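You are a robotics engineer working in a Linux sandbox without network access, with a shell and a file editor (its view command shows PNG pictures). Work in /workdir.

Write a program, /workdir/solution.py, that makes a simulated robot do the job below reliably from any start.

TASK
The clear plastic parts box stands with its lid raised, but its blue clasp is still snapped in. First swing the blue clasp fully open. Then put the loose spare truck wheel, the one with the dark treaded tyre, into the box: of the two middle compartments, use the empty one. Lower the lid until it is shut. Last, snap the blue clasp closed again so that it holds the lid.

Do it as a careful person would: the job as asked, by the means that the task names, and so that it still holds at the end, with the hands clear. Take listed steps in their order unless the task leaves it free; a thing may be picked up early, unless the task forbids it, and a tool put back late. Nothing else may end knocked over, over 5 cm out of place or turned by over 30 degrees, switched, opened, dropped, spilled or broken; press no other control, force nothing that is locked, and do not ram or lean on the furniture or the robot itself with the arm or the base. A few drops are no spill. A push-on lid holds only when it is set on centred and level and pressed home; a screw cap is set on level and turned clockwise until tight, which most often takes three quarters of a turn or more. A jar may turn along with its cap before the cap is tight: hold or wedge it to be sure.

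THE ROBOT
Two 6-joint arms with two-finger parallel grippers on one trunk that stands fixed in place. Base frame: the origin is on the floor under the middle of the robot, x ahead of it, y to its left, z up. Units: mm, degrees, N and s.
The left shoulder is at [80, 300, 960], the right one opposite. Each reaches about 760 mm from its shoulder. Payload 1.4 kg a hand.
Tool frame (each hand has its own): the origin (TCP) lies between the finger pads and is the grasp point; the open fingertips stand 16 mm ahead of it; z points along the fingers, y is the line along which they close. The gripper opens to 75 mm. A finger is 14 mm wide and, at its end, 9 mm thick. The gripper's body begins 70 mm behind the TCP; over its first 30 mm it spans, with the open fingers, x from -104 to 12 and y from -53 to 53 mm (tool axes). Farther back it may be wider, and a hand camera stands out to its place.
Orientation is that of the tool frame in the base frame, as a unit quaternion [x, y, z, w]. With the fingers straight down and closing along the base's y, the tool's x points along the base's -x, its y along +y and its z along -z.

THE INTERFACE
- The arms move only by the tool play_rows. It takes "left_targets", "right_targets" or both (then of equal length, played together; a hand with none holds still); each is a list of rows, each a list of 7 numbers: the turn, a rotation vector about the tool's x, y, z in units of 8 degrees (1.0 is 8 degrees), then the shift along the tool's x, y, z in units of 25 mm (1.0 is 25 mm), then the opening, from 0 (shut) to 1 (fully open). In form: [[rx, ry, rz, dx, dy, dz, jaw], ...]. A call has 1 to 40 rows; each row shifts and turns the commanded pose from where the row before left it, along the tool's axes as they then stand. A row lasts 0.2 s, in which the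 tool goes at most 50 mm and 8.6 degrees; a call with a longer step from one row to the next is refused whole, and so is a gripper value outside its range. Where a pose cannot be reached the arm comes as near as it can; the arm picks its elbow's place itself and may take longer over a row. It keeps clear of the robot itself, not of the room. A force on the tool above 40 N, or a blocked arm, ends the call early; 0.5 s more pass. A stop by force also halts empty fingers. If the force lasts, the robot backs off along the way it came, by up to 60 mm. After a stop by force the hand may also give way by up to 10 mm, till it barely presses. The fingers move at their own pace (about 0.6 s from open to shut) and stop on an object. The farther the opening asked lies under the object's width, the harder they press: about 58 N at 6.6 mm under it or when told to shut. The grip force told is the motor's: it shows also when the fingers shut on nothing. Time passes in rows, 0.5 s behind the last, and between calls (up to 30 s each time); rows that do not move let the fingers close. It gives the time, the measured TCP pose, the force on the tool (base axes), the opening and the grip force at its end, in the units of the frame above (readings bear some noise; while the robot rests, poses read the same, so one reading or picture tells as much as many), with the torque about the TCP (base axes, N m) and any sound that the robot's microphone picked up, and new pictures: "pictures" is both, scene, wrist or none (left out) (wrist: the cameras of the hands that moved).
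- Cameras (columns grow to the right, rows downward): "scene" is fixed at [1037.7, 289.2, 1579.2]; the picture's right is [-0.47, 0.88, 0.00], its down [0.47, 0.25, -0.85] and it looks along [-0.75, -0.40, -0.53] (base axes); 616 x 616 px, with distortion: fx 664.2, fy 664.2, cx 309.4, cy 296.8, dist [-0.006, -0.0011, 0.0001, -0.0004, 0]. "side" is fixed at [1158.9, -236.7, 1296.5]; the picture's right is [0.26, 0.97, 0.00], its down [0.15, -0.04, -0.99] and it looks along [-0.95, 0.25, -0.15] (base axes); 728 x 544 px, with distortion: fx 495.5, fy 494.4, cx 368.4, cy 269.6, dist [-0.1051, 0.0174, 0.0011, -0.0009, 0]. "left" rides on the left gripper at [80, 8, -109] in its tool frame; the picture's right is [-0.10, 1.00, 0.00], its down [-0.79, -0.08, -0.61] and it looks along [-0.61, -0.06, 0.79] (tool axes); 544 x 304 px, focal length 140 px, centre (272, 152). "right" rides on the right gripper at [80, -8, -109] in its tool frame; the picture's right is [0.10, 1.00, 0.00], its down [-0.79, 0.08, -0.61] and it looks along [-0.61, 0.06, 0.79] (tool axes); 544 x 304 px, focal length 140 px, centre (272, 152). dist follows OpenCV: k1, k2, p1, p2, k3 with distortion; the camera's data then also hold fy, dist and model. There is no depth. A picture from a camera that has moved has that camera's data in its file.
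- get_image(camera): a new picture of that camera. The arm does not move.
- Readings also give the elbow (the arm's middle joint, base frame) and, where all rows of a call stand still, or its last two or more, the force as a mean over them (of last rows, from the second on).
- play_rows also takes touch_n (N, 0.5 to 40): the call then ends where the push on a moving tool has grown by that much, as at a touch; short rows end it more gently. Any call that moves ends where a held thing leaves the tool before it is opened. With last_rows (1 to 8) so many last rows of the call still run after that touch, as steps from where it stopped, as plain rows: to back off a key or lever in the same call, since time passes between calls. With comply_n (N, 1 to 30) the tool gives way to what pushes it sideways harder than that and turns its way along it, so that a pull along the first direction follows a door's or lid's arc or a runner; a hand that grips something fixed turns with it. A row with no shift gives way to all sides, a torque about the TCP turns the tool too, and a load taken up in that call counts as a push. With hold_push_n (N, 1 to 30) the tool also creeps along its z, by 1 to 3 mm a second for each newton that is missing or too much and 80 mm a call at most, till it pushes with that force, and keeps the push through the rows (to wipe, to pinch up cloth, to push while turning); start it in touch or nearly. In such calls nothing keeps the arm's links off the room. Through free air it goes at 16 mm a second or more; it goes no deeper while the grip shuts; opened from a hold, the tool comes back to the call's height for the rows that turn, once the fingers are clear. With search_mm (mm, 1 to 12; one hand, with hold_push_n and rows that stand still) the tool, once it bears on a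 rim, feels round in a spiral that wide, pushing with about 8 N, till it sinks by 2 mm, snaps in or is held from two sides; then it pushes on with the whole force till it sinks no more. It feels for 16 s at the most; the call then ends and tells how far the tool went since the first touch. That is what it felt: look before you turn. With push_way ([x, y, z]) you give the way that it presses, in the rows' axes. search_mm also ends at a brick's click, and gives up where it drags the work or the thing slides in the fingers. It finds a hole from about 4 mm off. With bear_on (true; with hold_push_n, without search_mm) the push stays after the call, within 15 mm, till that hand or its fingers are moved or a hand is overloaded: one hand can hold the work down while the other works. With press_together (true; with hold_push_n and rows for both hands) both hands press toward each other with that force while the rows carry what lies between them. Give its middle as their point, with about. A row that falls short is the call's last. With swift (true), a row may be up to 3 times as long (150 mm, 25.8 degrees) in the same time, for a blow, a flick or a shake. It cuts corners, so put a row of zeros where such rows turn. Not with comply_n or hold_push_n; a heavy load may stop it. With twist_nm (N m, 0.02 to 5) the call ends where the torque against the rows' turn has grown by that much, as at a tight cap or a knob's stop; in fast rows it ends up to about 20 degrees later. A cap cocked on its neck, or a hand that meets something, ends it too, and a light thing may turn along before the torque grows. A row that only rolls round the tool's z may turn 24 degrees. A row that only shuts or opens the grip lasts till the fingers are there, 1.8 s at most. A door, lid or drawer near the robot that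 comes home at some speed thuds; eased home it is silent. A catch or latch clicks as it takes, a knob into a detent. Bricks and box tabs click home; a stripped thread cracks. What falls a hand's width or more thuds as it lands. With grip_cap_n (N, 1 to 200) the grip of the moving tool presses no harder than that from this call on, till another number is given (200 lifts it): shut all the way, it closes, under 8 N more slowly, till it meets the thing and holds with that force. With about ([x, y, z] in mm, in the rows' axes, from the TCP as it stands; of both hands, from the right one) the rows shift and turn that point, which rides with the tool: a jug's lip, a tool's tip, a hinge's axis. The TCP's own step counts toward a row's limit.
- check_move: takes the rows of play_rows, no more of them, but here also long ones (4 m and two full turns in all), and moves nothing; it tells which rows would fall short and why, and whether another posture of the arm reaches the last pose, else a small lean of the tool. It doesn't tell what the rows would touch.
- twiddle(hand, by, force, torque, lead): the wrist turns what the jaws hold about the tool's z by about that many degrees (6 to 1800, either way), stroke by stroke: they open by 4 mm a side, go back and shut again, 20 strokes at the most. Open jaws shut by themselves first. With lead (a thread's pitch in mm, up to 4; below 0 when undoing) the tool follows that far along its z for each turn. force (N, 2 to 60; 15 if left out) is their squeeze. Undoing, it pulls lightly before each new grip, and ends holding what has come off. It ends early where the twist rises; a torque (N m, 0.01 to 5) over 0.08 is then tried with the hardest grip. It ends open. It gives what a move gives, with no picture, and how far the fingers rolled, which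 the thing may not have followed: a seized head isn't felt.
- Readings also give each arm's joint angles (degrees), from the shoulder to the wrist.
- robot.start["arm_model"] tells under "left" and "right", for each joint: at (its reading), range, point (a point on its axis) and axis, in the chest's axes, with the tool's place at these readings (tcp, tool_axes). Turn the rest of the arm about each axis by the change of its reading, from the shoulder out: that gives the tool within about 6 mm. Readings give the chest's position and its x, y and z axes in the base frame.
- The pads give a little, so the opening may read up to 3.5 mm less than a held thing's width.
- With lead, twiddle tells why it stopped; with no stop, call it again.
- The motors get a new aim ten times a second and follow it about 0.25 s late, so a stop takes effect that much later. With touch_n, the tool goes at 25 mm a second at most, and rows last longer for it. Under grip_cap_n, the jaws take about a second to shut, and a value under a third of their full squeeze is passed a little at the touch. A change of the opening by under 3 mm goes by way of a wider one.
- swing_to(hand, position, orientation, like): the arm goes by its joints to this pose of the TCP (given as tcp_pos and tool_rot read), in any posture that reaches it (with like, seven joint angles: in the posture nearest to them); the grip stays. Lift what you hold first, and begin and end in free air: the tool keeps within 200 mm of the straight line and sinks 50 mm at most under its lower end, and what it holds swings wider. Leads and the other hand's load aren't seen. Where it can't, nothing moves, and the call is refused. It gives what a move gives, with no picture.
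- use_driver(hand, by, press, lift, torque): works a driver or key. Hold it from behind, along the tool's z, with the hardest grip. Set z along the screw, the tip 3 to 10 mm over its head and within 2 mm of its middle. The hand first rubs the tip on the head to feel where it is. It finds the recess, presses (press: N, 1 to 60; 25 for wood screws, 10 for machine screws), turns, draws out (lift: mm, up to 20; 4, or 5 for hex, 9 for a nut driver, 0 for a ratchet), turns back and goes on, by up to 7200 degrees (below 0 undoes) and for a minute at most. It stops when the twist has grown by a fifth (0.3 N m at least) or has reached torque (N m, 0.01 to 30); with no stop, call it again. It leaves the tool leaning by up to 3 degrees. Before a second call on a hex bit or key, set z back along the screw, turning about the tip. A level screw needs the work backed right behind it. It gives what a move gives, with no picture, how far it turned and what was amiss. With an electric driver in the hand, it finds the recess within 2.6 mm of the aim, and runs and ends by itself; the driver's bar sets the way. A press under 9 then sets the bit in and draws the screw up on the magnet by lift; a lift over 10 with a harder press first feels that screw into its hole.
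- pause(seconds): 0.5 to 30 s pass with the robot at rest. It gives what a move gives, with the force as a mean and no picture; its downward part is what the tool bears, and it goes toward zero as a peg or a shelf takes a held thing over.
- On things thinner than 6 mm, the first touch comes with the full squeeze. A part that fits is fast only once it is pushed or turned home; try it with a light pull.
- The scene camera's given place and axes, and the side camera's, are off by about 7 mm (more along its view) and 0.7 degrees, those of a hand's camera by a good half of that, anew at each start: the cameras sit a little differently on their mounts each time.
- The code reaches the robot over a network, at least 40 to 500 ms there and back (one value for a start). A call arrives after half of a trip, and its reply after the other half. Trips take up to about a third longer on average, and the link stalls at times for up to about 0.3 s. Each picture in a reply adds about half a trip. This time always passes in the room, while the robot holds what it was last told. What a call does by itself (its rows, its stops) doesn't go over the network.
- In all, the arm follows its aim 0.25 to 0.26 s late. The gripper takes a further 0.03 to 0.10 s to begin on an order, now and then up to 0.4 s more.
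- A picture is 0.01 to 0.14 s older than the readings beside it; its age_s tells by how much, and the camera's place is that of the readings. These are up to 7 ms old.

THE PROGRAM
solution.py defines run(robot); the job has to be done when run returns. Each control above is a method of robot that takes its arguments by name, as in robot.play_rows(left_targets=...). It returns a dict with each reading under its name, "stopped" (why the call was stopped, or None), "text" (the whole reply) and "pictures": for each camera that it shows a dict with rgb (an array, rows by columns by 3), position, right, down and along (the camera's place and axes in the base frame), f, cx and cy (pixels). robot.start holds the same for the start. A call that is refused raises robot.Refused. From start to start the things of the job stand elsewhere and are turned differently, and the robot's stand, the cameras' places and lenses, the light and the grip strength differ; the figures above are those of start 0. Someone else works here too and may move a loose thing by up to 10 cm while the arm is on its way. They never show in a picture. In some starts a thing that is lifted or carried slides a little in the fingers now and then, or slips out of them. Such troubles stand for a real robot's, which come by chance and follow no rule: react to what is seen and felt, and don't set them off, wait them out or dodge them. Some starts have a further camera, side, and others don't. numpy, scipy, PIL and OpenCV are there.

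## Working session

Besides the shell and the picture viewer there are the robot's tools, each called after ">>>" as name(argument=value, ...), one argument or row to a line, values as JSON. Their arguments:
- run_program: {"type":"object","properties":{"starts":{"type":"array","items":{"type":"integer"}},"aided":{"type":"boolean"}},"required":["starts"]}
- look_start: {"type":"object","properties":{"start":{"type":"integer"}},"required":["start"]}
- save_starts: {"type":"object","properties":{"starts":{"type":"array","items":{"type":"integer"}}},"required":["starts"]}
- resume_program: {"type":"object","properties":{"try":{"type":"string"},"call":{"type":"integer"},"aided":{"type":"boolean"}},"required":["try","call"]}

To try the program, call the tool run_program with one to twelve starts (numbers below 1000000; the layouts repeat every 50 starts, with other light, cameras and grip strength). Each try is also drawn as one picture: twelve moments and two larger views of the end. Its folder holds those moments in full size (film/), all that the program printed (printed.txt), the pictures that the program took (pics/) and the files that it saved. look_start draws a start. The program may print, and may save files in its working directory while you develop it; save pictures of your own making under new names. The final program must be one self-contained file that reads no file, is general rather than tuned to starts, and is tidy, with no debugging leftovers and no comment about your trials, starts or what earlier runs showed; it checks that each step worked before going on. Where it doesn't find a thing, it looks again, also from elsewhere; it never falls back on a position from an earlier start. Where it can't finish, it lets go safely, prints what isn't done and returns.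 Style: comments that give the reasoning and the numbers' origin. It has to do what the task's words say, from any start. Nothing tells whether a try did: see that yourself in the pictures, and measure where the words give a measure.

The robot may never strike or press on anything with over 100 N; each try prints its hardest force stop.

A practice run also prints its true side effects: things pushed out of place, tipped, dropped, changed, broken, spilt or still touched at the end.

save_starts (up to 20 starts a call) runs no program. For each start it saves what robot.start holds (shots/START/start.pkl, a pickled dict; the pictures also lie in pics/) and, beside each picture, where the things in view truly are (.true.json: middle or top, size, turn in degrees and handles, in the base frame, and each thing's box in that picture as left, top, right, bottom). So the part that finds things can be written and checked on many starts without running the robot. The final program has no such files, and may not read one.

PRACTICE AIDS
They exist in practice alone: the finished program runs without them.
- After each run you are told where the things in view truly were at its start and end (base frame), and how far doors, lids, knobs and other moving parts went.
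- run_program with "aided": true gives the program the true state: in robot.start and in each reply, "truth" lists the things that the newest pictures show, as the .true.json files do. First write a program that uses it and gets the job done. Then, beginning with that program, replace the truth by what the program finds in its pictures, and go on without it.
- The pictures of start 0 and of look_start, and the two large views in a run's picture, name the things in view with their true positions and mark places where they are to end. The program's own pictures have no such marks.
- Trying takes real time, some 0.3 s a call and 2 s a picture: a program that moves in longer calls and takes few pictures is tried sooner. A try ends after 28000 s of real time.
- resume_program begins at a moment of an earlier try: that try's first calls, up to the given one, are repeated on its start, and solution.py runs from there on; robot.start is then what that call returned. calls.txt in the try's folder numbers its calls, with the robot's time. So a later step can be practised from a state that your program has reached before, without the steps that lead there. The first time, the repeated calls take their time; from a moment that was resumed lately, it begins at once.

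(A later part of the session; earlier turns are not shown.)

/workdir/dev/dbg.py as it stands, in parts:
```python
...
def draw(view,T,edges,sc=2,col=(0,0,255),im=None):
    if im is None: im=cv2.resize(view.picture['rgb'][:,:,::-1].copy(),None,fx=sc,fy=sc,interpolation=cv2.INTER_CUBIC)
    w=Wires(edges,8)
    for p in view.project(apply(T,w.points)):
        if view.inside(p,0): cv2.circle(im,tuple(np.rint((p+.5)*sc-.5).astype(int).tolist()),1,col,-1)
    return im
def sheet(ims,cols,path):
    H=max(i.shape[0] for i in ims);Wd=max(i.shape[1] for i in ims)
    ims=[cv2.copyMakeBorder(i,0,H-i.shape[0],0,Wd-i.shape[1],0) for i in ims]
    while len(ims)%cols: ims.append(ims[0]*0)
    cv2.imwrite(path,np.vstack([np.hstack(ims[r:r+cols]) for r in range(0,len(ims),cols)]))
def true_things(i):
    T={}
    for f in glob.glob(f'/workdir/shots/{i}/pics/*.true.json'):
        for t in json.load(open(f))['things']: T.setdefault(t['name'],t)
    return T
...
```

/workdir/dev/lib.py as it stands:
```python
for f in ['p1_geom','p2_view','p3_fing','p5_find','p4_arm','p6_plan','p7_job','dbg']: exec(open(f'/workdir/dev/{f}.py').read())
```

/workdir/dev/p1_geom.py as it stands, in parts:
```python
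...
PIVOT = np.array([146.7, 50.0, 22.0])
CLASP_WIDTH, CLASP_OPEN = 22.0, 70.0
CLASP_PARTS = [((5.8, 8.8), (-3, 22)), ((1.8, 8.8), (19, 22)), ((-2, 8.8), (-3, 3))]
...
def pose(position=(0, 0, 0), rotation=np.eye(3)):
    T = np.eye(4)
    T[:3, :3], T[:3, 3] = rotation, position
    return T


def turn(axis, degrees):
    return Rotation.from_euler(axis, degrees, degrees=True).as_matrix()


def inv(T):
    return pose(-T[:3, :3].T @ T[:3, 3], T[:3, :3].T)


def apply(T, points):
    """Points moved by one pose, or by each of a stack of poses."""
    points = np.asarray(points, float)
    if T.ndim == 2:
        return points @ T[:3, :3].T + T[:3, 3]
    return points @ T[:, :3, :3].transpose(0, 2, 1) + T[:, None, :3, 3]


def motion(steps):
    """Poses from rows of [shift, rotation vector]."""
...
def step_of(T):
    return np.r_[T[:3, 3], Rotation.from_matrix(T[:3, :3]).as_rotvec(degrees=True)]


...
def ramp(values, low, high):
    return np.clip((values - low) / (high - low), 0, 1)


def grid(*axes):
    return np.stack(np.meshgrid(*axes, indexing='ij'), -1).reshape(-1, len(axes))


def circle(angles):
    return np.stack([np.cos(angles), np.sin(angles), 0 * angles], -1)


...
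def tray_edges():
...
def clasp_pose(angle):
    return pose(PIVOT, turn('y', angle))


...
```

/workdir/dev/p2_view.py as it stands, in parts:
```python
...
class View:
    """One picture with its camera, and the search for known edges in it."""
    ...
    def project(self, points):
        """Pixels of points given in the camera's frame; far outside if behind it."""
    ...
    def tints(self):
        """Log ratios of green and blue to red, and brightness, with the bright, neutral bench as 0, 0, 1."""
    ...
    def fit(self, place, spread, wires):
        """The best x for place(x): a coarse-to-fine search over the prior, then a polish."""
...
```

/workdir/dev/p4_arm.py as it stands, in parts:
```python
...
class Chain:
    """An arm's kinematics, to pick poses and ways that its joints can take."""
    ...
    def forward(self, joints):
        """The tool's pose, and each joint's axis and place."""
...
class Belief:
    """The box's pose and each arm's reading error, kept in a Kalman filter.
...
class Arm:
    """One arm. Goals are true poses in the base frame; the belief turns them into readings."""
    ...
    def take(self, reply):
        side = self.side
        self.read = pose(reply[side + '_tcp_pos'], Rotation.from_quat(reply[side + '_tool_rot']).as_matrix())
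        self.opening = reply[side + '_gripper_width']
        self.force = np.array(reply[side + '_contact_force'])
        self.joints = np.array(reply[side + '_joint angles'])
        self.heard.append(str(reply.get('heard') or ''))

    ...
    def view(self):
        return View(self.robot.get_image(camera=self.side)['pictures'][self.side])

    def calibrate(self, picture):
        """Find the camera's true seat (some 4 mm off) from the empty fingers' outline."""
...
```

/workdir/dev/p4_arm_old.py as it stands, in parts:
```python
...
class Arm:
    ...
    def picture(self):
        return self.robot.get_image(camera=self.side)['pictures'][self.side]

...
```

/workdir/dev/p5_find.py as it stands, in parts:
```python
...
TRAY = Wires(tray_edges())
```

View /workdir/tmp/o.png

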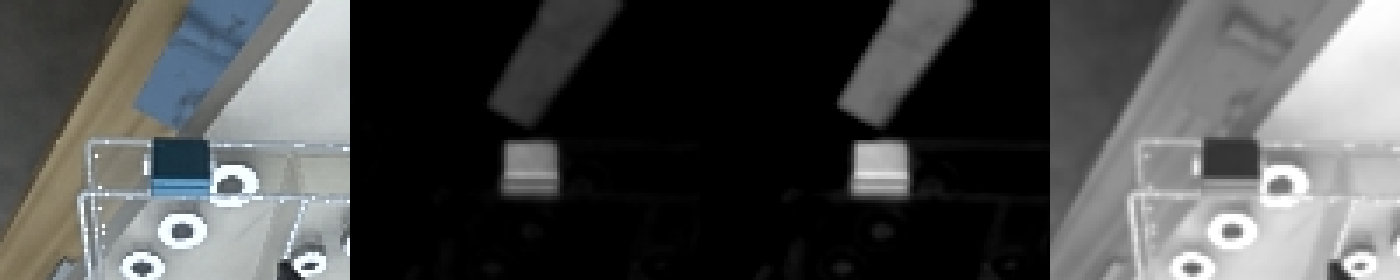

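```bash
cd /workdir && cat > tmp/k2.py <<'E'
exec(open('dev/lib.py').read())
CL=pickle.load(open('tmp/clasps.pkl','rb'))
for run,ns in (('012_start14',{8:0}),('012_start25',{8:0,22:36.2,33:70,44:70,139:70})):
    for r in pickle.load(open(f'runs/{run}/log.pkl','rb')):
        if r['n'] in ns: CL.append((r['pictures']['left'],inv(r['belief'][1])@r['belief'][0],ns[r['n']]))
V=[View(p) for p,_,_ in CL];A=np.array([a for _,_,a in CL]);print('true',A.astype(int))
def ca(view, box, f, s2, tape=False):
    zoom, size = 4, 200
    corner = view.project(apply(box, PIVOT + (10, 0, 8))) - size / zoom / 2
    g,b,y=view.tints()
    seen = cv2.warpAffine(np.float32(b), np.c_[np.eye(2), -corner] * zoom, (size, size))
    if tape:
        m=np.zeros_like(seen);cv2.line(m,(90,85),(150,0),1,45);seen=np.maximum(seen,cv2.GaussianBlur(m,(0,0),4)*0.43)
    seen=np.float32(f(seen))
    band=lambda im: im-cv2.GaussianBlur(im,(0,0),s2*zoom) if s2 else im
    angles, outlines = np.arange(0, CLASP_OPEN + 1, 2), []
    for angle in angles:
        outline = np.zeros((size, size), np.float32)
        for us, zs in CLASP_PARTS:
            corners = apply(box @ clasp_pose(angle), grid(us, (-CLASP_WIDTH / 2, CLASP_WIDTH / 2), zs))
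            cv2.fillConvexPoly(outline, cv2.convexHull(np.int32(np.rint((view.project(corners) - corner) * zoom))), 1)
        outlines.append(cv2.GaussianBlur(outline, (0, 0), zoom))
    swept=cv2.dilate(np.float32(np.max(outlines,0)>0.5),np.ones((21,21)))
    scores=[cv2.matchTemplate(band(seen)*swept, (band(o)*swept)[2:-2, 2:-2], cv2.TM_CCORR_NORMED).max() for o in outlines]
    return angles[np.argmax(scores)], max(scores)
for name,f in (('.05-.35',lambda b:ramp(b,.05,.35)),('.05-.55',lambda b:ramp(b,.05,.55)),('.05-.8',lambda b:ramp(b,.05,.8)),('.2-.55',lambda b:ramp(b,.2,.55))):
  for s2 in (0,2,4):
    for tape in (0,1):
        r=np.array([ca(v,T,f,s2,tape) for v,(_,T,_) in zip(V,CL)]);e=r[:,0]-A
        print(name,s2,tape,'err shut %s mid %.0f..%.0f open %.0f..%.0f'%(abs(e[A<3]).max(),e[(A>3)&(A<66)].min(),e[(A>3)&(A<66)].max(),e[A>66].min(),e[A>66].max()),'min %.2f'%r[:,1].min())
E
python3 tmp/k2.py
```

```text
true [ 0 36 70 34  0 36 70  0  0  0  0  0  0  0  0  0  0  0  0  0 36 70 70  0  0 36 70 70 70]
.05-.35 0 0 err shut 0.0 mid -2..1 open -6..0 min 0.84
.05-.35 0 1 err shut 70.0 mid -3..34 open 0..0 min 0.79
.05-.35 2 0 err shut 0.0 mid -0..3 open -6..0 min 0.74
.05-.35 2 1 err shut 2.0 mid -1..22 open -8..0 min 0.52
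.05-.35 4 0 err shut 0.0 mid -2..3 open -6..0 min 0.77
.05-.35 4 1 err shut 0.0 mid -3..33 open -4..0 min 0.60
.05-.55 0 0 err shut 2.0 mid 3..9 open -8..-2 min 0.89
.05-.55 0 1 err shut 2.0 mid -1..34 open 0..0 min 0.82
.05-.55 2 0 err shut 2.0 mid 5..9 open -6..-2 min 0.61
.05-.55 2 1 err shut 2.0 mid 5..33 open -10..-2 min 0.52
.05-.55 4 0 err shut 2.0 mid 3..9 open -8..-2 min 0.79
.05-.55 4 1 err shut 2.0 mid 3..34 open -8..-2 min 0.63
.05-.8 0 0 err shut 4.0 mid 3..9 open -8..-2 min 0.91
.05-.8 0 1 err shut 2.0 mid -1..34 open -4..0 min 0.86
.05-.8 2 0 err shut 4.0 mid 5..9 open -8..-2 min 0.50
.05-.8 2 1 err shut 4.0 mid 5..33 open -12..-6 min 0.37
.05-.8 4 0 err shut 4.0 mid 5..9 open -8..-2 min 0.71
.05-.8 4 1 err shut 4.0 mid 3..33 open -12..-4 min 0.58
.2-.55 0 0 err shut 4.0 mid 5..9 open -8..-2 min 0.88
.2-.55 0 1 err shut 2.0 mid 3..34 open -2..0 min 0.84
.2-.55 2 0 err shut 4.0 mid 5..33 open -8..-2 min 0.39
.2-.55 2 1 err shut 4.0 mid 5..33 open -10..-2 min 0.36
.2-.55 4 0 err shut 4.0 mid 5..9 open -8..-2 min 0.65
.2-.55 4 1 err shut 4.0 mid 5..33 open -8..-2 min 0.56
```

```bash
cd /workdir && python3 - <<'E'
s=open('tmp/k2.py').read()
s=s[:s.index("    seen=np.float32(f(seen))")]+'''    band=lambda im: im-cv2.GaussianBlur(im,(0,0),s2*zoom) if s2 else im
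    angles, outlines = np.arange(0, CLASP_OPEN + 1, 2), []
    for angle in angles:
        outline = np.zeros((size, size), np.float32)
        for us, zs in CLASP_PARTS:
            corners = apply(box @ clasp_pose(angle), grid(us, (-CLASP_WIDTH / 2, CLASP_WIDTH / 2), zs))
            cv2.fillConvexPoly(outline, cv2.convexHull(np.int32(np.rint((view.project(corners) - corner) * zoom))), 1)
        outlines.append(cv2.GaussianBlur(outline, (0, 0), zoom))
    swept=cv2.dilate(np.float32(np.max(outlines,0)>0.5),np.ones((21,21)))
    S=np.array([[cv2.matchTemplate(band(np.float32(ramp(seen,*r)))*swept, (band(o)*swept)[2:-2, 2:-2], cv2.TM_CCORR_NORMED).max() for o in outlines] for r in f])
    scores=S.max(0) if how else S.mean(0)
    return angles[np.argmax(scores)], max(scores)
for f in ([(.05,.35),(.45,.6)],[(.05,.35),(.3,.55)],[(.05,.35),(.4,.5)],[(.05,.3),(.4,.5)]):
  for s2,how in ((2,0),(3,0),(3,1)):
    for tape in (0,1):
        r=np.array([ca(v,T,f,s2,tape) for v,(_,T,_) in zip(V,CL)]);e=r[:,0]-A
        print(f,s2,how,tape,'err shut %s mid %.0f..%.0f open %.0f..%.0f'%(abs(e[A<3]).max(),e[(A>3)&(A<66)].min(),e[(A>3)&(A<66)].max(),e[A>66].min(),e[A>66].max()),'min %.2f'%r[:,1].min())
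ims=[]
for v,(_,T,a) in zip(V,CL):
    if a>3:
        c=v.project(apply(T,PIVOT+(10,0,8))).astype(int);sl=np.s_[max(c[1]-20,0):c[1]+20,c[0]-20:c[0]+20]
        ims.append(cv2.resize(np.vstack([v.picture['rgb'][sl][:,:,::-1],cv2.cvtColor(np.uint8(np.clip(v.tints()[1][sl],0,1)*255),cv2.COLOR_GRAY2BGR)]),None,fx=3,fy=3,interpolation=cv2.INTER_NEAREST))
sheet(ims,12,'tmp/o.png')
'''
open('tmp/k3.py','w').write(s)
E
python3 tmp/k3.py
```

```text
true [ 0 36 70 34  0 36 70  0  0  0  0  0  0  0  0  0  0  0  0  0 36 70 70  0  0 36 70 70 70]
[(0.05, 0.35), (0.45, 0.6)] 2 0 0 err shut 4.0 mid 3..7 open -8..-2 min 0.43
[(0.05, 0.35), (0.45, 0.6)] 2 0 1 err shut 4.0 mid 3..25 open -10..-4 min 0.34
[(0.05, 0.35), (0.45, 0.6)] 3 0 0 err shut 4.0 mid 3..7 open -8..-2 min 0.55
[(0.05, 0.35), (0.45, 0.6)] 3 0 1 err shut 4.0 mid 3..33 open -10..-4 min 0.43
[(0.05, 0.35), (0.45, 0.6)] 3 1 0 err shut 0.0 mid -0..3 open -6..0 min 0.77
[(0.05, 0.35), (0.45, 0.6)] 3 1 1 err shut 2.0 mid -3..32 open -6..0 min 0.57
[(0.05, 0.35), (0.3, 0.55)] 2 0 0 err shut 2.0 mid 3..9 open -8..-2 min 0.50
[(0.05, 0.35), (0.3, 0.55)] 2 0 1 err shut 4.0 mid 3..33 open -10..-2 min 0.42
[(0.05, 0.35), (0.3, 0.55)] 3 0 0 err shut 2.0 mid 5..9 open -8..-2 min 0.63
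[(0.05, 0.35), (0.3, 0.55)] 3 0 1 err shut 2.0 mid 3..33 open -8..-2 min 0.50
[(0.05, 0.35), (0.3, 0.55)] 3 1 0 err shut 0.0 mid -0..3 open -6..0 min 0.77
[(0.05, 0.35), (0.3, 0.55)] 3 1 1 err shut 4.0 mid -3..32 open -6..0 min 0.57
[(0.05, 0.35), (0.4, 0.5)] 2 0 0 err shut 2.0 mid 3..7 open -8..-2 min 0.48
[(0.05, 0.35), (0.4, 0.5)] 2 0 1 err shut 4.0 mid 3..33 open -10..-2 min 0.39
[(0.05, 0.35), (0.4, 0.5)] 3 0 0 err shut 2.0 mid 5..9 open -8..-2 min 0.59
[(0.05, 0.35), (0.4, 0.5)] 3 0 1 err shut 4.0 mid 5..33 open -8..-2 min 0.48
[(0.05, 0.35), (0.4, 0.5)] 3 1 0 err shut 0.0 mid -0..3 open -6..0 min 0.77
[(0.05, 0.35), (0.4, 0.5)] 3 1 1 err shut 4.0 mid -3..32 open -6..0 min 0.57
[(0.05, 0.3), (0.4, 0.5)] 2 0 0 err shut 2.0 mid 1..6 open -8..-2 min 0.49
[(0.05, 0.3), (0.4, 0.5)] 2 0 1 err shut 4.0 mid 3..33 open -10..-2 min 0.38
[(0.05, 0.3), (0.4, 0.5)] 3 0 0 err shut 2.0 mid 5..9 open -8..-2 min 0.60
[(0.05, 0.3), (0.4, 0.5)] 3 0 1 err shut 2.0 mid 3..33 open -8..-2 min 0.47
[(0.05, 0.3), (0.4, 0.5)] 3 1 0 err shut 0.0 mid -2..1 open -4..0 min 0.75
[(0.05, 0.3), (0.4, 0.5)] 3 1 1 err shut 4.0 mid -3..32 open -8..0 min 0.58
```

View /workdir/tmp/o.png

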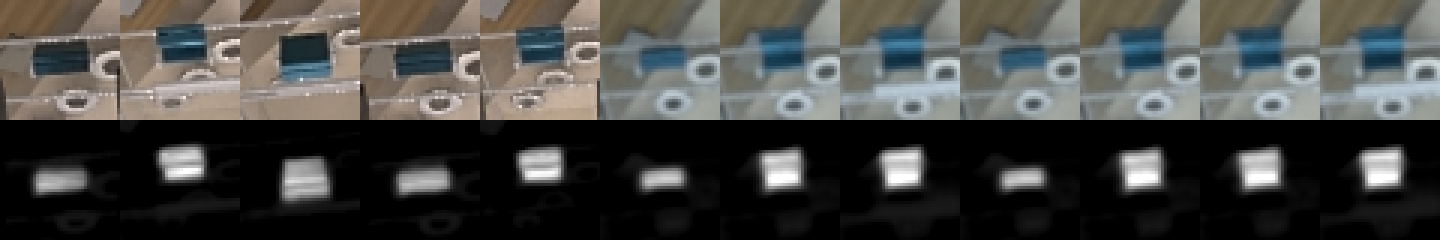

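```bash
cd /workdir && python3 - <<'E'
s=open('tmp/k3.py').read()
s=s[:s.index("    scores=S.max(0)")]+'''    return S[0]
angles=np.arange(0,71,2)
for s2 in (2,3):
  for tape in (0,1):
    R=np.array([ca(v,T,[(.05,.35)],s2,tape) for v,(_,T,_) in zip(V,CL)])
    near=abs(angles-A[:,None])<=8;far=abs(angles-A[:,None])>24
    print(s2,tape,'true-vs-far',np.sort(((R*near).max(1)-(R*far).max(1))*100).astype(int))
'''
open('tmp/k4.py','w').write(s)
E
python3 tmp/k4.py
```

```text
true [ 0 36 70 34  0 36 70  0  0  0  0  0  0  0  0  0  0  0  0  0 36 70 70  0  0 36 70 70 70]
2 0 true-vs-far [21 26 31 31 32 40 41 41 41 41 42 43 43 43 43 44 44 44 44 44 46 47 48 55 56 57 57 58 64]
2 1 true-vs-far [ 0  0  2  5 15 15 17 17 17 18 20 22 22 24 28 28 28 28 28 29 29 30 31 31 34 35 36 36 57]
3 0 true-vs-far [26 33 33 34 39 42 42 42 42 43 43 44 45 45 45 45 45 46 46 46 46 46 47 50 52 56 56 57 62]
3 1 true-vs-far [-3 -3  1  3 17 17 18 19 19 19 19 23 23 25 27 27 29 29 29 29 29 30 30 30 35 37 37 38 56]
```

```bash
cd /workdir && cat > tmp/k5.py <<'E'
exec(open('dev/lib.py').read())
def wheel_hull(R=30.5,r=26.5,h=9.0,H=13.5):
    ring=circle(np.radians(np.arange(0,360,5.0)))
    return np.vstack([ring*a+(0,0,z) for a,z in ((r,-H),(R,-h),(R,h),(r,H))])
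def fit_wheel(view, start, spread, hull):
    grey=view.tints()[2]
    normals=circle(np.radians(np.arange(0,360,7.5)))[:,:2]
    x=np.zeros(6);spread=np.array(spread,float)
    def outline(x):
        pixels=view.project(apply(start@motion(x),hull))
        return pixels[np.argmax(pixels@normals.T,0)]
    for reach in (7,4,2.5,2):
        across=np.arange(-reach-2,reach+2.1,0.25)
        base=outline(x)
        spots=base[:,None,None]+normals[:,None,None]*across[:,None,None]+(normals[:,::-1]*(-1,1))[:,None,None]*np.arange(-2,3)[:,None]
        profile=map_coordinates(grey,[spots[...,1],spots[...,0]],order=1,mode='nearest').mean(2)
        rise=(profile[:,12:-4]-profile[:,4:-12])*(profile[:,:-16]<0.62*profile[:,16:])*(profile[:,16:]>0.35)
        k=rise.argmax(1);good=(rise.max(1)>0.08)&(k>0)&(k<rise.shape[1]-1)
        edge=(base*normals).sum(1)+across[8:-8][k]
        x=least_squares(lambda x:np.r_[((outline(x)*normals).sum(1)-edge)[good]/0.7,x/spread],x,loss='soft_l1',diff_step=None,x_scale=spread).x
    res=(outline(x)*normals).sum(1)-edge
    return start@motion(x),(good&(abs(res)<1)).mean(),outline(x),base+normals*across[8:-8][k][:,None],good
if __name__=='__main__':
  LOG={r['n']:r for r in pickle.load(open('runs/012_start25/log.pkl','rb'))};ims=[]
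  for n in (52,54,72,78,80,90,101):
    r=LOG[n];v=View(next(iter(r['pictures'].values())));B=inv(r['belief'][1])@r['belief'][0]
    x,_,f,sh=v.fit(lambda x:B@motion(x),(8,8,8,2,2,2),TRAY);B2=B@motion(x)
    T={t['name']:t for t in r['truth']};b=T['clear parts box'];TB=pose([*b['centre'][:2],860],turn('z',b['yaw']-90));w=apply(inv(TB),T['spare truck wheel']['centre'])
    out=[]
    for hull in (wheel_hull(),wheel_hull(30.5,25,8),wheel_hull(30,25,9),wheel_hull(30,24,8)):
        W,q,o,e,good=fit_wheel(v,B2@pose(w+(2,2,-3)),(10,10,10,2,2,.1) if n!=90 else (10,10,10,8,8,.1),hull)
        out.append('%s %.2f'%((inv(B2)@W)[:3,3]-w,q))
    print(n,int(f),'%.2f'%sh,*out)
    c=o.mean(0).astype(int)-45;im=cv2.resize(v.picture['rgb'][c[1]:c[1]+90,c[0]:c[0]+90,::-1].copy(),None,fx=4,fy=4,interpolation=cv2.INTER_CUBIC)
    for p in o: cv2.circle(im,tuple(np.int32((p-c+.5)*4).tolist()),1,(0,0,255),-1)
    for p in e[good]: cv2.circle(im,tuple(np.int32((p-c+.5)*4).tolist()),1,(0,255,0),-1)
    ims.append(im)
  sheet(ims,4,'tmp/o.png')
E
python3 tmp/k5.py; python3 - <<'E'
exec(open('/workdir/dev/lib.py').read())
print({tuple(true_things(i)['spare truck wheel']['size']) for i in range(50) if 'spare truck wheel' in true_things(i)}, true_things(3)['spare truck wheel'])
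E
```

```text
52 851 0.72 [ 0.9 -0.5  0.4] 0.77 [1.9 0.8 2.3] 0.79 [2.5 1.2 2.9] 0.77 [3.4 2.1 4.4] 0.79
54 748 0.70 [ 0.8 -1.7  1.4] 0.85 [ 1.4 -1.2  2.4] 0.85 [ 2.2 -0.4  3.6] 0.88 [2.9 0.2 4.7] 0.88
72 508 0.72 [-0.5 -0.7 -4.5] 0.46 [ 0.4 -0.3 -3.8] 0.50 [ 1.4  0.1 -2. ] 0.46 [ 2.1  0.3 -1.6] 0.50
78 784 0.74 [1.1 0.9 0.6] 0.83 [1.3 2.  2. ] 0.83 [1.5 3.1 3.3] 0.83 [1.5 3.9 4.2] 0.83
80 738 0.71 [1.1 1.2 0.5] 1.00 [1.2 2.  1.5] 0.98 [1.2 3.  2.4] 1.00 [1.3 3.8 3.3] 0.98
90 1091 0.79 [-1.1 -0.2 -0.9] 0.75 [-0.7  0.6 -0. ] 0.69 [-0.2  1.4  0.6] 0.73 [0.1 2.1 1.1] 0.69
101 1160 0.79 [ 0.2  0.  -0.4] 0.46 [0.7 0.7 0.5] 0.46 [1.1 1.5 1.8] 0.46 [1.4 2.1 2.5] 0.46
{(61.0, 61.0, 27.0)} {'name': 'spare truck wheel', 'centre': [671.0, 255.0, 874.0], 'size': [61.0, 61.0, 27.0], 'yaw': -103.0, 'tilt': 0, 'foot_top_z': [860.0, 887.0], 'box': [475, 368, 500, 390]}
```

View /workdir/tmp/o.png

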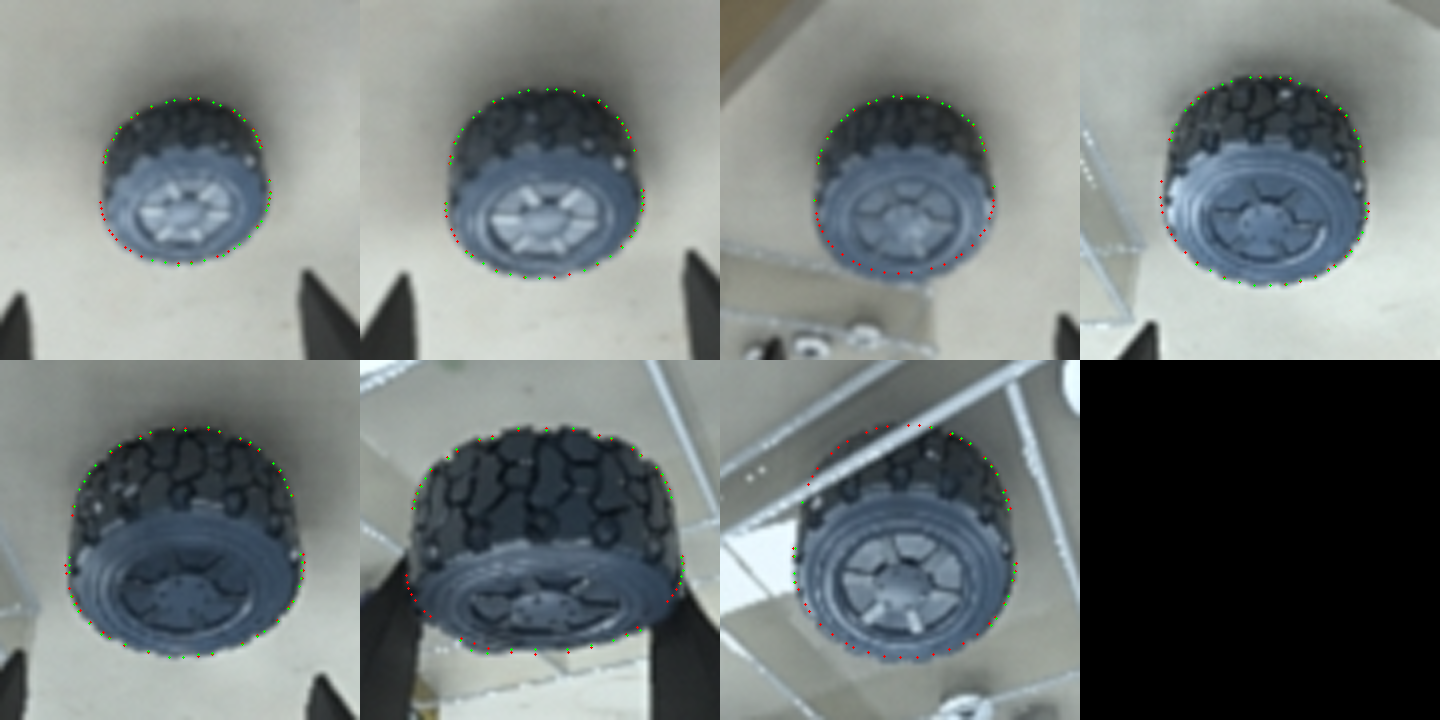

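```bash
cd /workdir && sed -i 's/    grey=view.tints()\[2\]/    grey=cv2.GaussianBlur(view.rgb[...,0],(0,0),0.7);grey\/=np.percentile(grey,90)/; s/<0.62\*profile/<0.7*profile/; s/(wheel_hull(),wheel_hull(30.5,25,8),wheel_hull(30,25,9),wheel_hull(30,24,8))/(wheel_hull(),wheel_hull(30.5,27.5,9),wheel_hull(30.5,27.5,10))/' tmp/k5.py && python3 tmp/k5.py
```

```text
52 851 0.72 [ 0.9 -0.2  0.6] 1.00 [ 0.7 -0.4  0.1] 1.00 [-0.1 -1.2 -1. ] 1.00
54 748 0.70 [ 0.6 -1.9  1.1] 1.00 [ 0.6 -1.9  0.7] 1.00 [-0.2 -2.5 -0.1] 1.00
72 508 0.72 [1.7 0.3 0.4] 0.94 [1.7 0.2 0.1] 0.96 [ 0.5 -0.2 -1.3] 0.96
78 784 0.74 [1.1 1.2 1. ] 0.92 [1.1 1.  0.4] 0.92 [ 0.9  0.1 -0.2] 0.90
80 738 0.71 [1.2 1.1 0.4] 1.00 [ 1.2  1.  -0.1] 1.00 [ 1.1  0.1 -0.6] 1.00
90 1091 0.79 [-1.  -0.1 -0.8] 0.77 [-1.2 -0.5 -0.8] 0.79 [-1.6 -1.1 -1.3] 0.75
101 1160 0.79 [0.3 0.3 0. ] 0.79 [ 0.2  0.2 -0.4] 0.79 [-0.2 -0.5 -1.3] 0.79
```

```bash
cd /workdir && cat tmp/h1.py; python3 - <<'E'
exec(open('/workdir/dev/lib.py').read())
LOG={r['n']:r for r in pickle.load(open('runs/012_start25/log.pkl','rb'))}
r=LOG[141];v=View(r['pictures']['left']);p=LOG[139]
B=inv(p['belief'][1]@inv(View(p['pictures']['left']).pose)@v.pose)@p['belief'][0]
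for k in range(3):
    x,_,f,sh=v.fit(lambda x:B@motion(x),(5,5,5,1.5,1.5,1.5),TRAY);print(x,f,sh)
cv2.imwrite('tmp/o.png',draw(v,B@motion(x),tray_edges(),4)[500:1100,700:1700])
print(LOG[0]['arm_model']['right'])
E
```

```text
exec(open('dev/lib.py').read())
import sys
for run in sys.argv[1:]:
    LOG=pickle.load(open(f'runs/{run}/log.pkl','rb'))
    class Fake: start=LOG[0]
    bel=Belief();A={h:Arm(Fake,h,bel) for h in ('left','right')}
    for h in A: A[h].calibrate(LOG[0]['pictures'][h])
    v=View(LOG[0]['pictures']['scene']);bel.restart(v.pose@search_box(v)[0]);tr={}
    print(run)
    for r in LOG:
        for t in r.get('truth',[]): tr[t['name']]=t
        b=tr['clear parts box'];box=pose([*b['centre'][:2],860],turn('z',b['yaw']-90))
        for h in A:
            if h+'_tcp_pos' in r: A[h].take(r)
        if r['call']=='get_image':
            h=r['args']['camera'];a=A[h];v=View(r['pictures'][h])
            if (inv(bel.box)@a.camera)[2,3]<95 or (run[:3]=='010' and 45<r['n']<88): continue
            ok=bel.observe(h,a.read,a.mount,v,TRAY);T=inv(a.camera)@bel.box;q=bel.quality
            ex='lid %s: %.1f %d %.2f'%(tr['parts box lid']['now'],*lid_angle(v,T))
            if h=='left': ex+=' clasp %s: %d %.2f'%(tr['parts box clasp']['now'],*clasp_angle(v,T))
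            print(r['n'],h[0],int(ok),'%d %.2f n%.1f'%(q[0],q[1],q[3]),'B',step_of(inv(box)@bel.box)[[0,1,2,5]],ex,'clut %.2f %.2f'%tuple(clutter(v,T,m) for m in COMPARTMENTS))
[-1.6 -2.6  3.2  1.6 -0.1  0.4] 361.3001732313961 0.4566997891439758
[-1.6 -2.6  3.2  1.6 -0.1  0.4] 361.30550614483116 0.4566996372107865
[-1.6 -2.6  3.2  1.6 -0.1  0.4] 360.930338846122 0.4562164103730977
{'at': [-0.25, 7.96, 0.0, 118.42, 54.26, 89.7, -0.31], 'range': [[-148.0, 173.0], [-88.0, 118.0], [0.0, 0.0], [2.0, 175.0], [-88.0, 88.0], [2.0, 178.0], [-118.0, 118.0]], 'point': [[60.0, -300.0, -40.9], [80.0, -300.1, 0.0], [80.0, -300.1, 0.0], [116.5, -300.2, 261.5], [349.4, -301.2, 164.5], [388.1, -301.4, 90.0], [348.2, -301.1, 55.2]], 'axis': [[0.0, 0.0, 1.0], [0.0044, 1.0, 0.0], [0.0, 0.0, 0.0], [0.0044, 1.0, 0.0], [0.0044, 1.0, 0.0], [-0.9999, 0.0044, 0.0111], [-0.0111, 0.0053, -0.9999]], 'slides': [False, False, False, False, False, False, False], 'tcp': [302.7, -300.4, -75.3], 'tool_axes': [[-0.9999, -0.0011, 0.0111], [-0.001, 1.0, 0.0054], [-0.0111, 0.0053, -0.9999]]}
```

View /workdir/tmp/o.png

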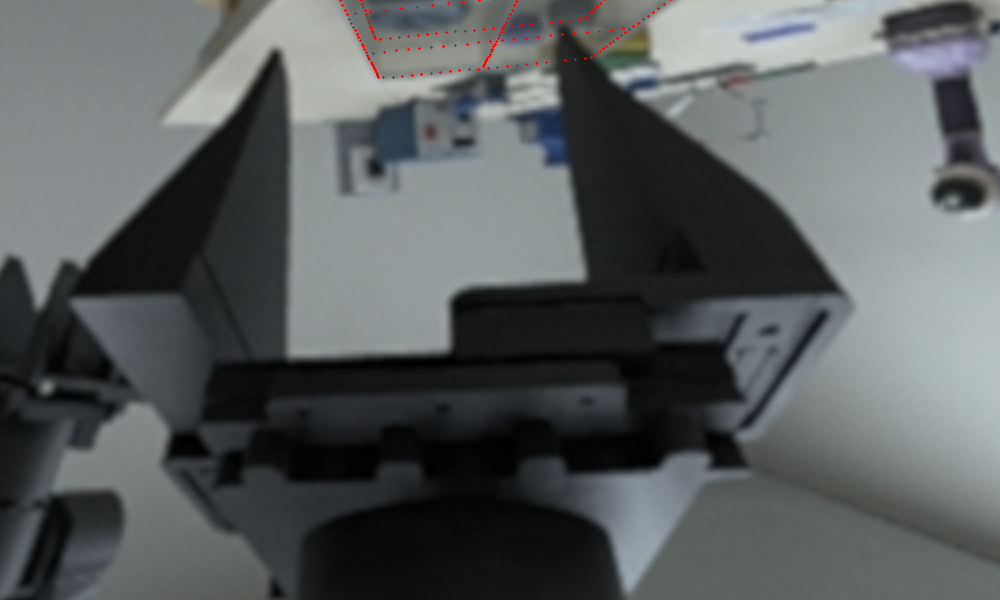

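```bash
cd /workdir && cat > tmp/harvest.py <<'E'
# harvest (run, side, joints, read, true tool) from aided logs
exec(open('dev/lib.py').read())
import sys,os
D=pickle.load(open('tmp/poses.pkl','rb')) if os.path.exists('tmp/poses.pkl') else {}
for path in sys.argv[1:]:
    run=path.rstrip('/').split('/')[-1]
    if run in D: continue
    LOG=pickle.load(open(f'runs/{run}/log.pkl','rb'))
    class Fake: start=LOG[0]
    bel=Belief();A={h:Arm(Fake,h,bel) for h in ('left','right')}
    for h in A: A[h].calibrate(LOG[0]['pictures'][h])
    tr={};rows=[];prev={h:None for h in A}
    for r in LOG:
        for t in r.get('truth',[]): tr[t['name']]=t
        b=tr['clear parts box'];box=pose([*b['centre'][:2],860],turn('z',b['yaw']-90))
        for h in A:
            if h+'_tcp_pos' in r:
                q=A[h].joints;A[h].take(r)
                if abs(q-A[h].joints).max()>0.3: prev[h]=A[h].joints-q
        if r['call']=='get_image' and r['args']['camera'] in A:
            h=r['args']['camera'];a=A[h];v=View(r['pictures'][h]);T=inv(a.read)@box
            if (inv(box)@a.camera)[2,3]<95: continue
            x,c,f,sh=v.fit(lambda x:inv(a.mount)@motion(x)@T,(8,8,8,2,2,2),TRAY)
            if f>300 and sh>0.45: rows.append((r['n'],h,a.joints[a.chain.used],a.read,box@inv(motion(x)@T),prev[h][a.chain.used]))
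    D[run]=(rows,{h:A[h].chain.__dict__ for h in A})
pickle.dump(D,open('tmp/poses.pkl','wb'))
E
python3 tmp/harvest.py runs/011* runs/012_start25 && cat > tmp/k6.py <<'E'
exec(open('dev/lib.py').read())
D=pickle.load(open('tmp/poses.pkl','rb'))
for run,(rows,ch) in D.items():
  for h in ch:
    C=Chain.__new__(Chain);C.__dict__.update(ch[h]);R=[r for r in rows if r[1]==h]
    if len(R)<4: continue
    E=np.array([step_of(inv(r[3])@r[4]) for r in R])
    J=np.array([np.array([step_of(inv(C.forward(r[2])[0])@C.forward(r[2]+d)[0])/.01 for d in .01*np.eye(6)]).T for r in R])
    W=np.array([1,1,1,3,3,3])
    def fit(use,idx):
        A=np.vstack([np.c_[J[i]*use,np.eye(6)]*W[:,None] for i in idx]+[np.diag([1.5/1.0]*6+[1.5/3]*3+[1.5/.7]*3)])
        return np.linalg.lstsq(A,np.r_[(E[idx]*W).ravel(),np.zeros(12)],rcond=None)[0]
    out=[]
    for use in (0,1):
        res=np.array([E[i]-np.c_[J[i]*use,np.eye(6)]@fit(use,[k for k in range(len(R)) if k!=i]) for i in range(len(R))])
        out.append(np.sqrt((res**2).mean(0)))
    print(run,h,len(R),'const',out[0],'joint',out[1],'dq',fit(1,list(range(len(R))))[:6])
    if run[:3]=='012':
        for r,e in zip(R,E): print('   ',r[0],r[2],e)
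E
python3 tmp/k6.py
```

```text
011_start0 left 11 const [0.7 1.2 2.2 0.2 0.2 0.4] joint [0.8 1.1 1.9 0.2 0.2 0.4] dq [-0.2 -0.   0.5 -1.3 -0.7  0.8]
011_start0 right 9 const [1.9 4.  0.9 0.8 0.5 0.7] joint [2.1 1.2 1.7 0.2 0.3 0.3] dq [-0.7  0.7 -0.5  1.4  0.1  0.5]
011_start12 left 12 const [1.5 1.6 1.2 0.4 0.3 0.2] joint [1.  1.7 0.9 0.2 0.3 0.2] dq [ 0.4  0.6 -0.1  0.6  1.6 -0.5]
011_start12 right 9 const [2.7 1.4 1.4 0.9 0.3 0.3] joint [1.7 1.5 1.6 0.3 0.3 0.2] dq [-0.  -0.2  0.6 -0.9 -1.3  0.6]
011_start21 left 10 const [2.1 1.8 1.3 0.3 0.3 0.3] joint [1.3 2.  1.2 0.3 0.2 0.2] dq [ 0.3  0.9 -0.2  0.3  1.5 -2.4]
011_start21 right 8 const [2.5 1.8 1.1 0.9 0.4 0.4] joint [2.  1.4 1.6 0.5 0.5 0.4] dq [ 0.2 -0.4  0.8 -1.2 -0.8 -0.1]
011_start7 left 11 const [1.4 1.5 1.  0.3 0.2 0.3] joint [1.3 1.3 0.6 0.3 0.2 0.3] dq [-0.5  0.3  0.2  0.2 -0.8  0.7]
011_start7 right 9 const [2.1 4.3 1.3 0.7 0.5 0.5] joint [1.8 1.1 1.  0.2 0.3 0.2] dq [-0.8  0.6 -0.2  0.9 -0.4  2.7]
012_start25 left 10 const [1.2 1.1 1.4 0.2 0.2 0.4] joint [1.1 1.1 1.5 0.2 0.2 0.3] dq [-0.  -0.3  0.4 -0.2 -0.3 -1.1]
    8 [ 46.2  39.3  55.9  64.8  86.2 -10.8] [-0.8  2.2  0.4  0.8  0.3  1.3]
    22 [46.  37.4 58.4 63.5 86.5 -9.6] [-0.   1.9  0.3  0.9  0.3  1.2]
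    33 [46.  37.4 58.2 63.5 86.5 -9.7] [-0.2  2.   0.5  1.   0.4  1.6]
    44 [46.  38.1 57.1 64.1 86.7 -9.3] [0.3 2.1 0.1 0.9 0.4 1.4]
    49 [43.  27.7 74.  48.1 86.3 -6.7] [ 1.3  1.6 -0.2  0.7  0.1  1.6]
    52 [16.5 44.5 48.3 66.3 90.7  1.4] [-0.4  0.9 -1.2  1.1  0.1  1.8]
    54 [15.5 51.2 43.1 65.6 90.6  0.8] [-2.   2.  -1.5  1.1  0.3  2.1]
    72 [33.9 43.7 50.  65.9 90.4  1.2] [ 0.8  1.7 -0.1  1.  -0.2  1.6]
    139 [46.1 40.8 52.4 66.5 87.3 -7.8] [-1.3  3.8  2.1  1.2  0.3  1.2]
    141 [44.7 15.6 99.6 20.1 81.9 -8. ] [ 1.5 -0.6  2.9  0.6  0.1  2. ]
012_start25 right 9 const [4.3 7.1 5.  2.4 1.8 0.9] joint [3.9 3.4 5.3 0.8 1.2 0.5] dq [ 1.3 -0.8  2.1 -4.3  0.   0.6]
    75 [ -2.1 -15.3 111.3  47.8  72.3 -22.6] [ -7.4  -0.3 -12.1   1.6  -4.3  -0.9]
    78 [37.6 52.6 37.2 69.4 93.4 14.8] [-1.4 10.9 -4.3 -0.8 -4.6  0.8]
    80 [35.7 52.8 43.1 62.8 93.2 13.6] [-1.7 12.  -4.7 -0.7 -4.7  0.6]
    90 [13.7 31.  77.3 52.3 93.9 15.2] [-1.7  3.7 -6.2 -1.3 -4.8  0.4]
    101 [13.4 31.6 72.2 57.1 96.1 14.3] [-2.   3.3 -6.2 -1.1 -4.9  0.9]
    104 [ -0.7 -10.5 108.   50.3  75.7 -23.4] [ -7.2   0.1 -11.1   1.4  -4.3  -1.2]
    112 [ 28.8  -7.3 134.2   4.8  82.1 -79.8] [-12.   -6.5 -15.3   4.3  -1.4  -0.6]
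    116 [ 32.4  -1.2 139.3  -3.9  91.3 -88.5] [-10.4  -7.4 -15.8   4.7  -0.7  -0.1]
    135 [ 14.7   0.  114.5  35.   75.8 -15.7] [-6.   4.6 -4.   1.4 -5.8 -1. ]
```

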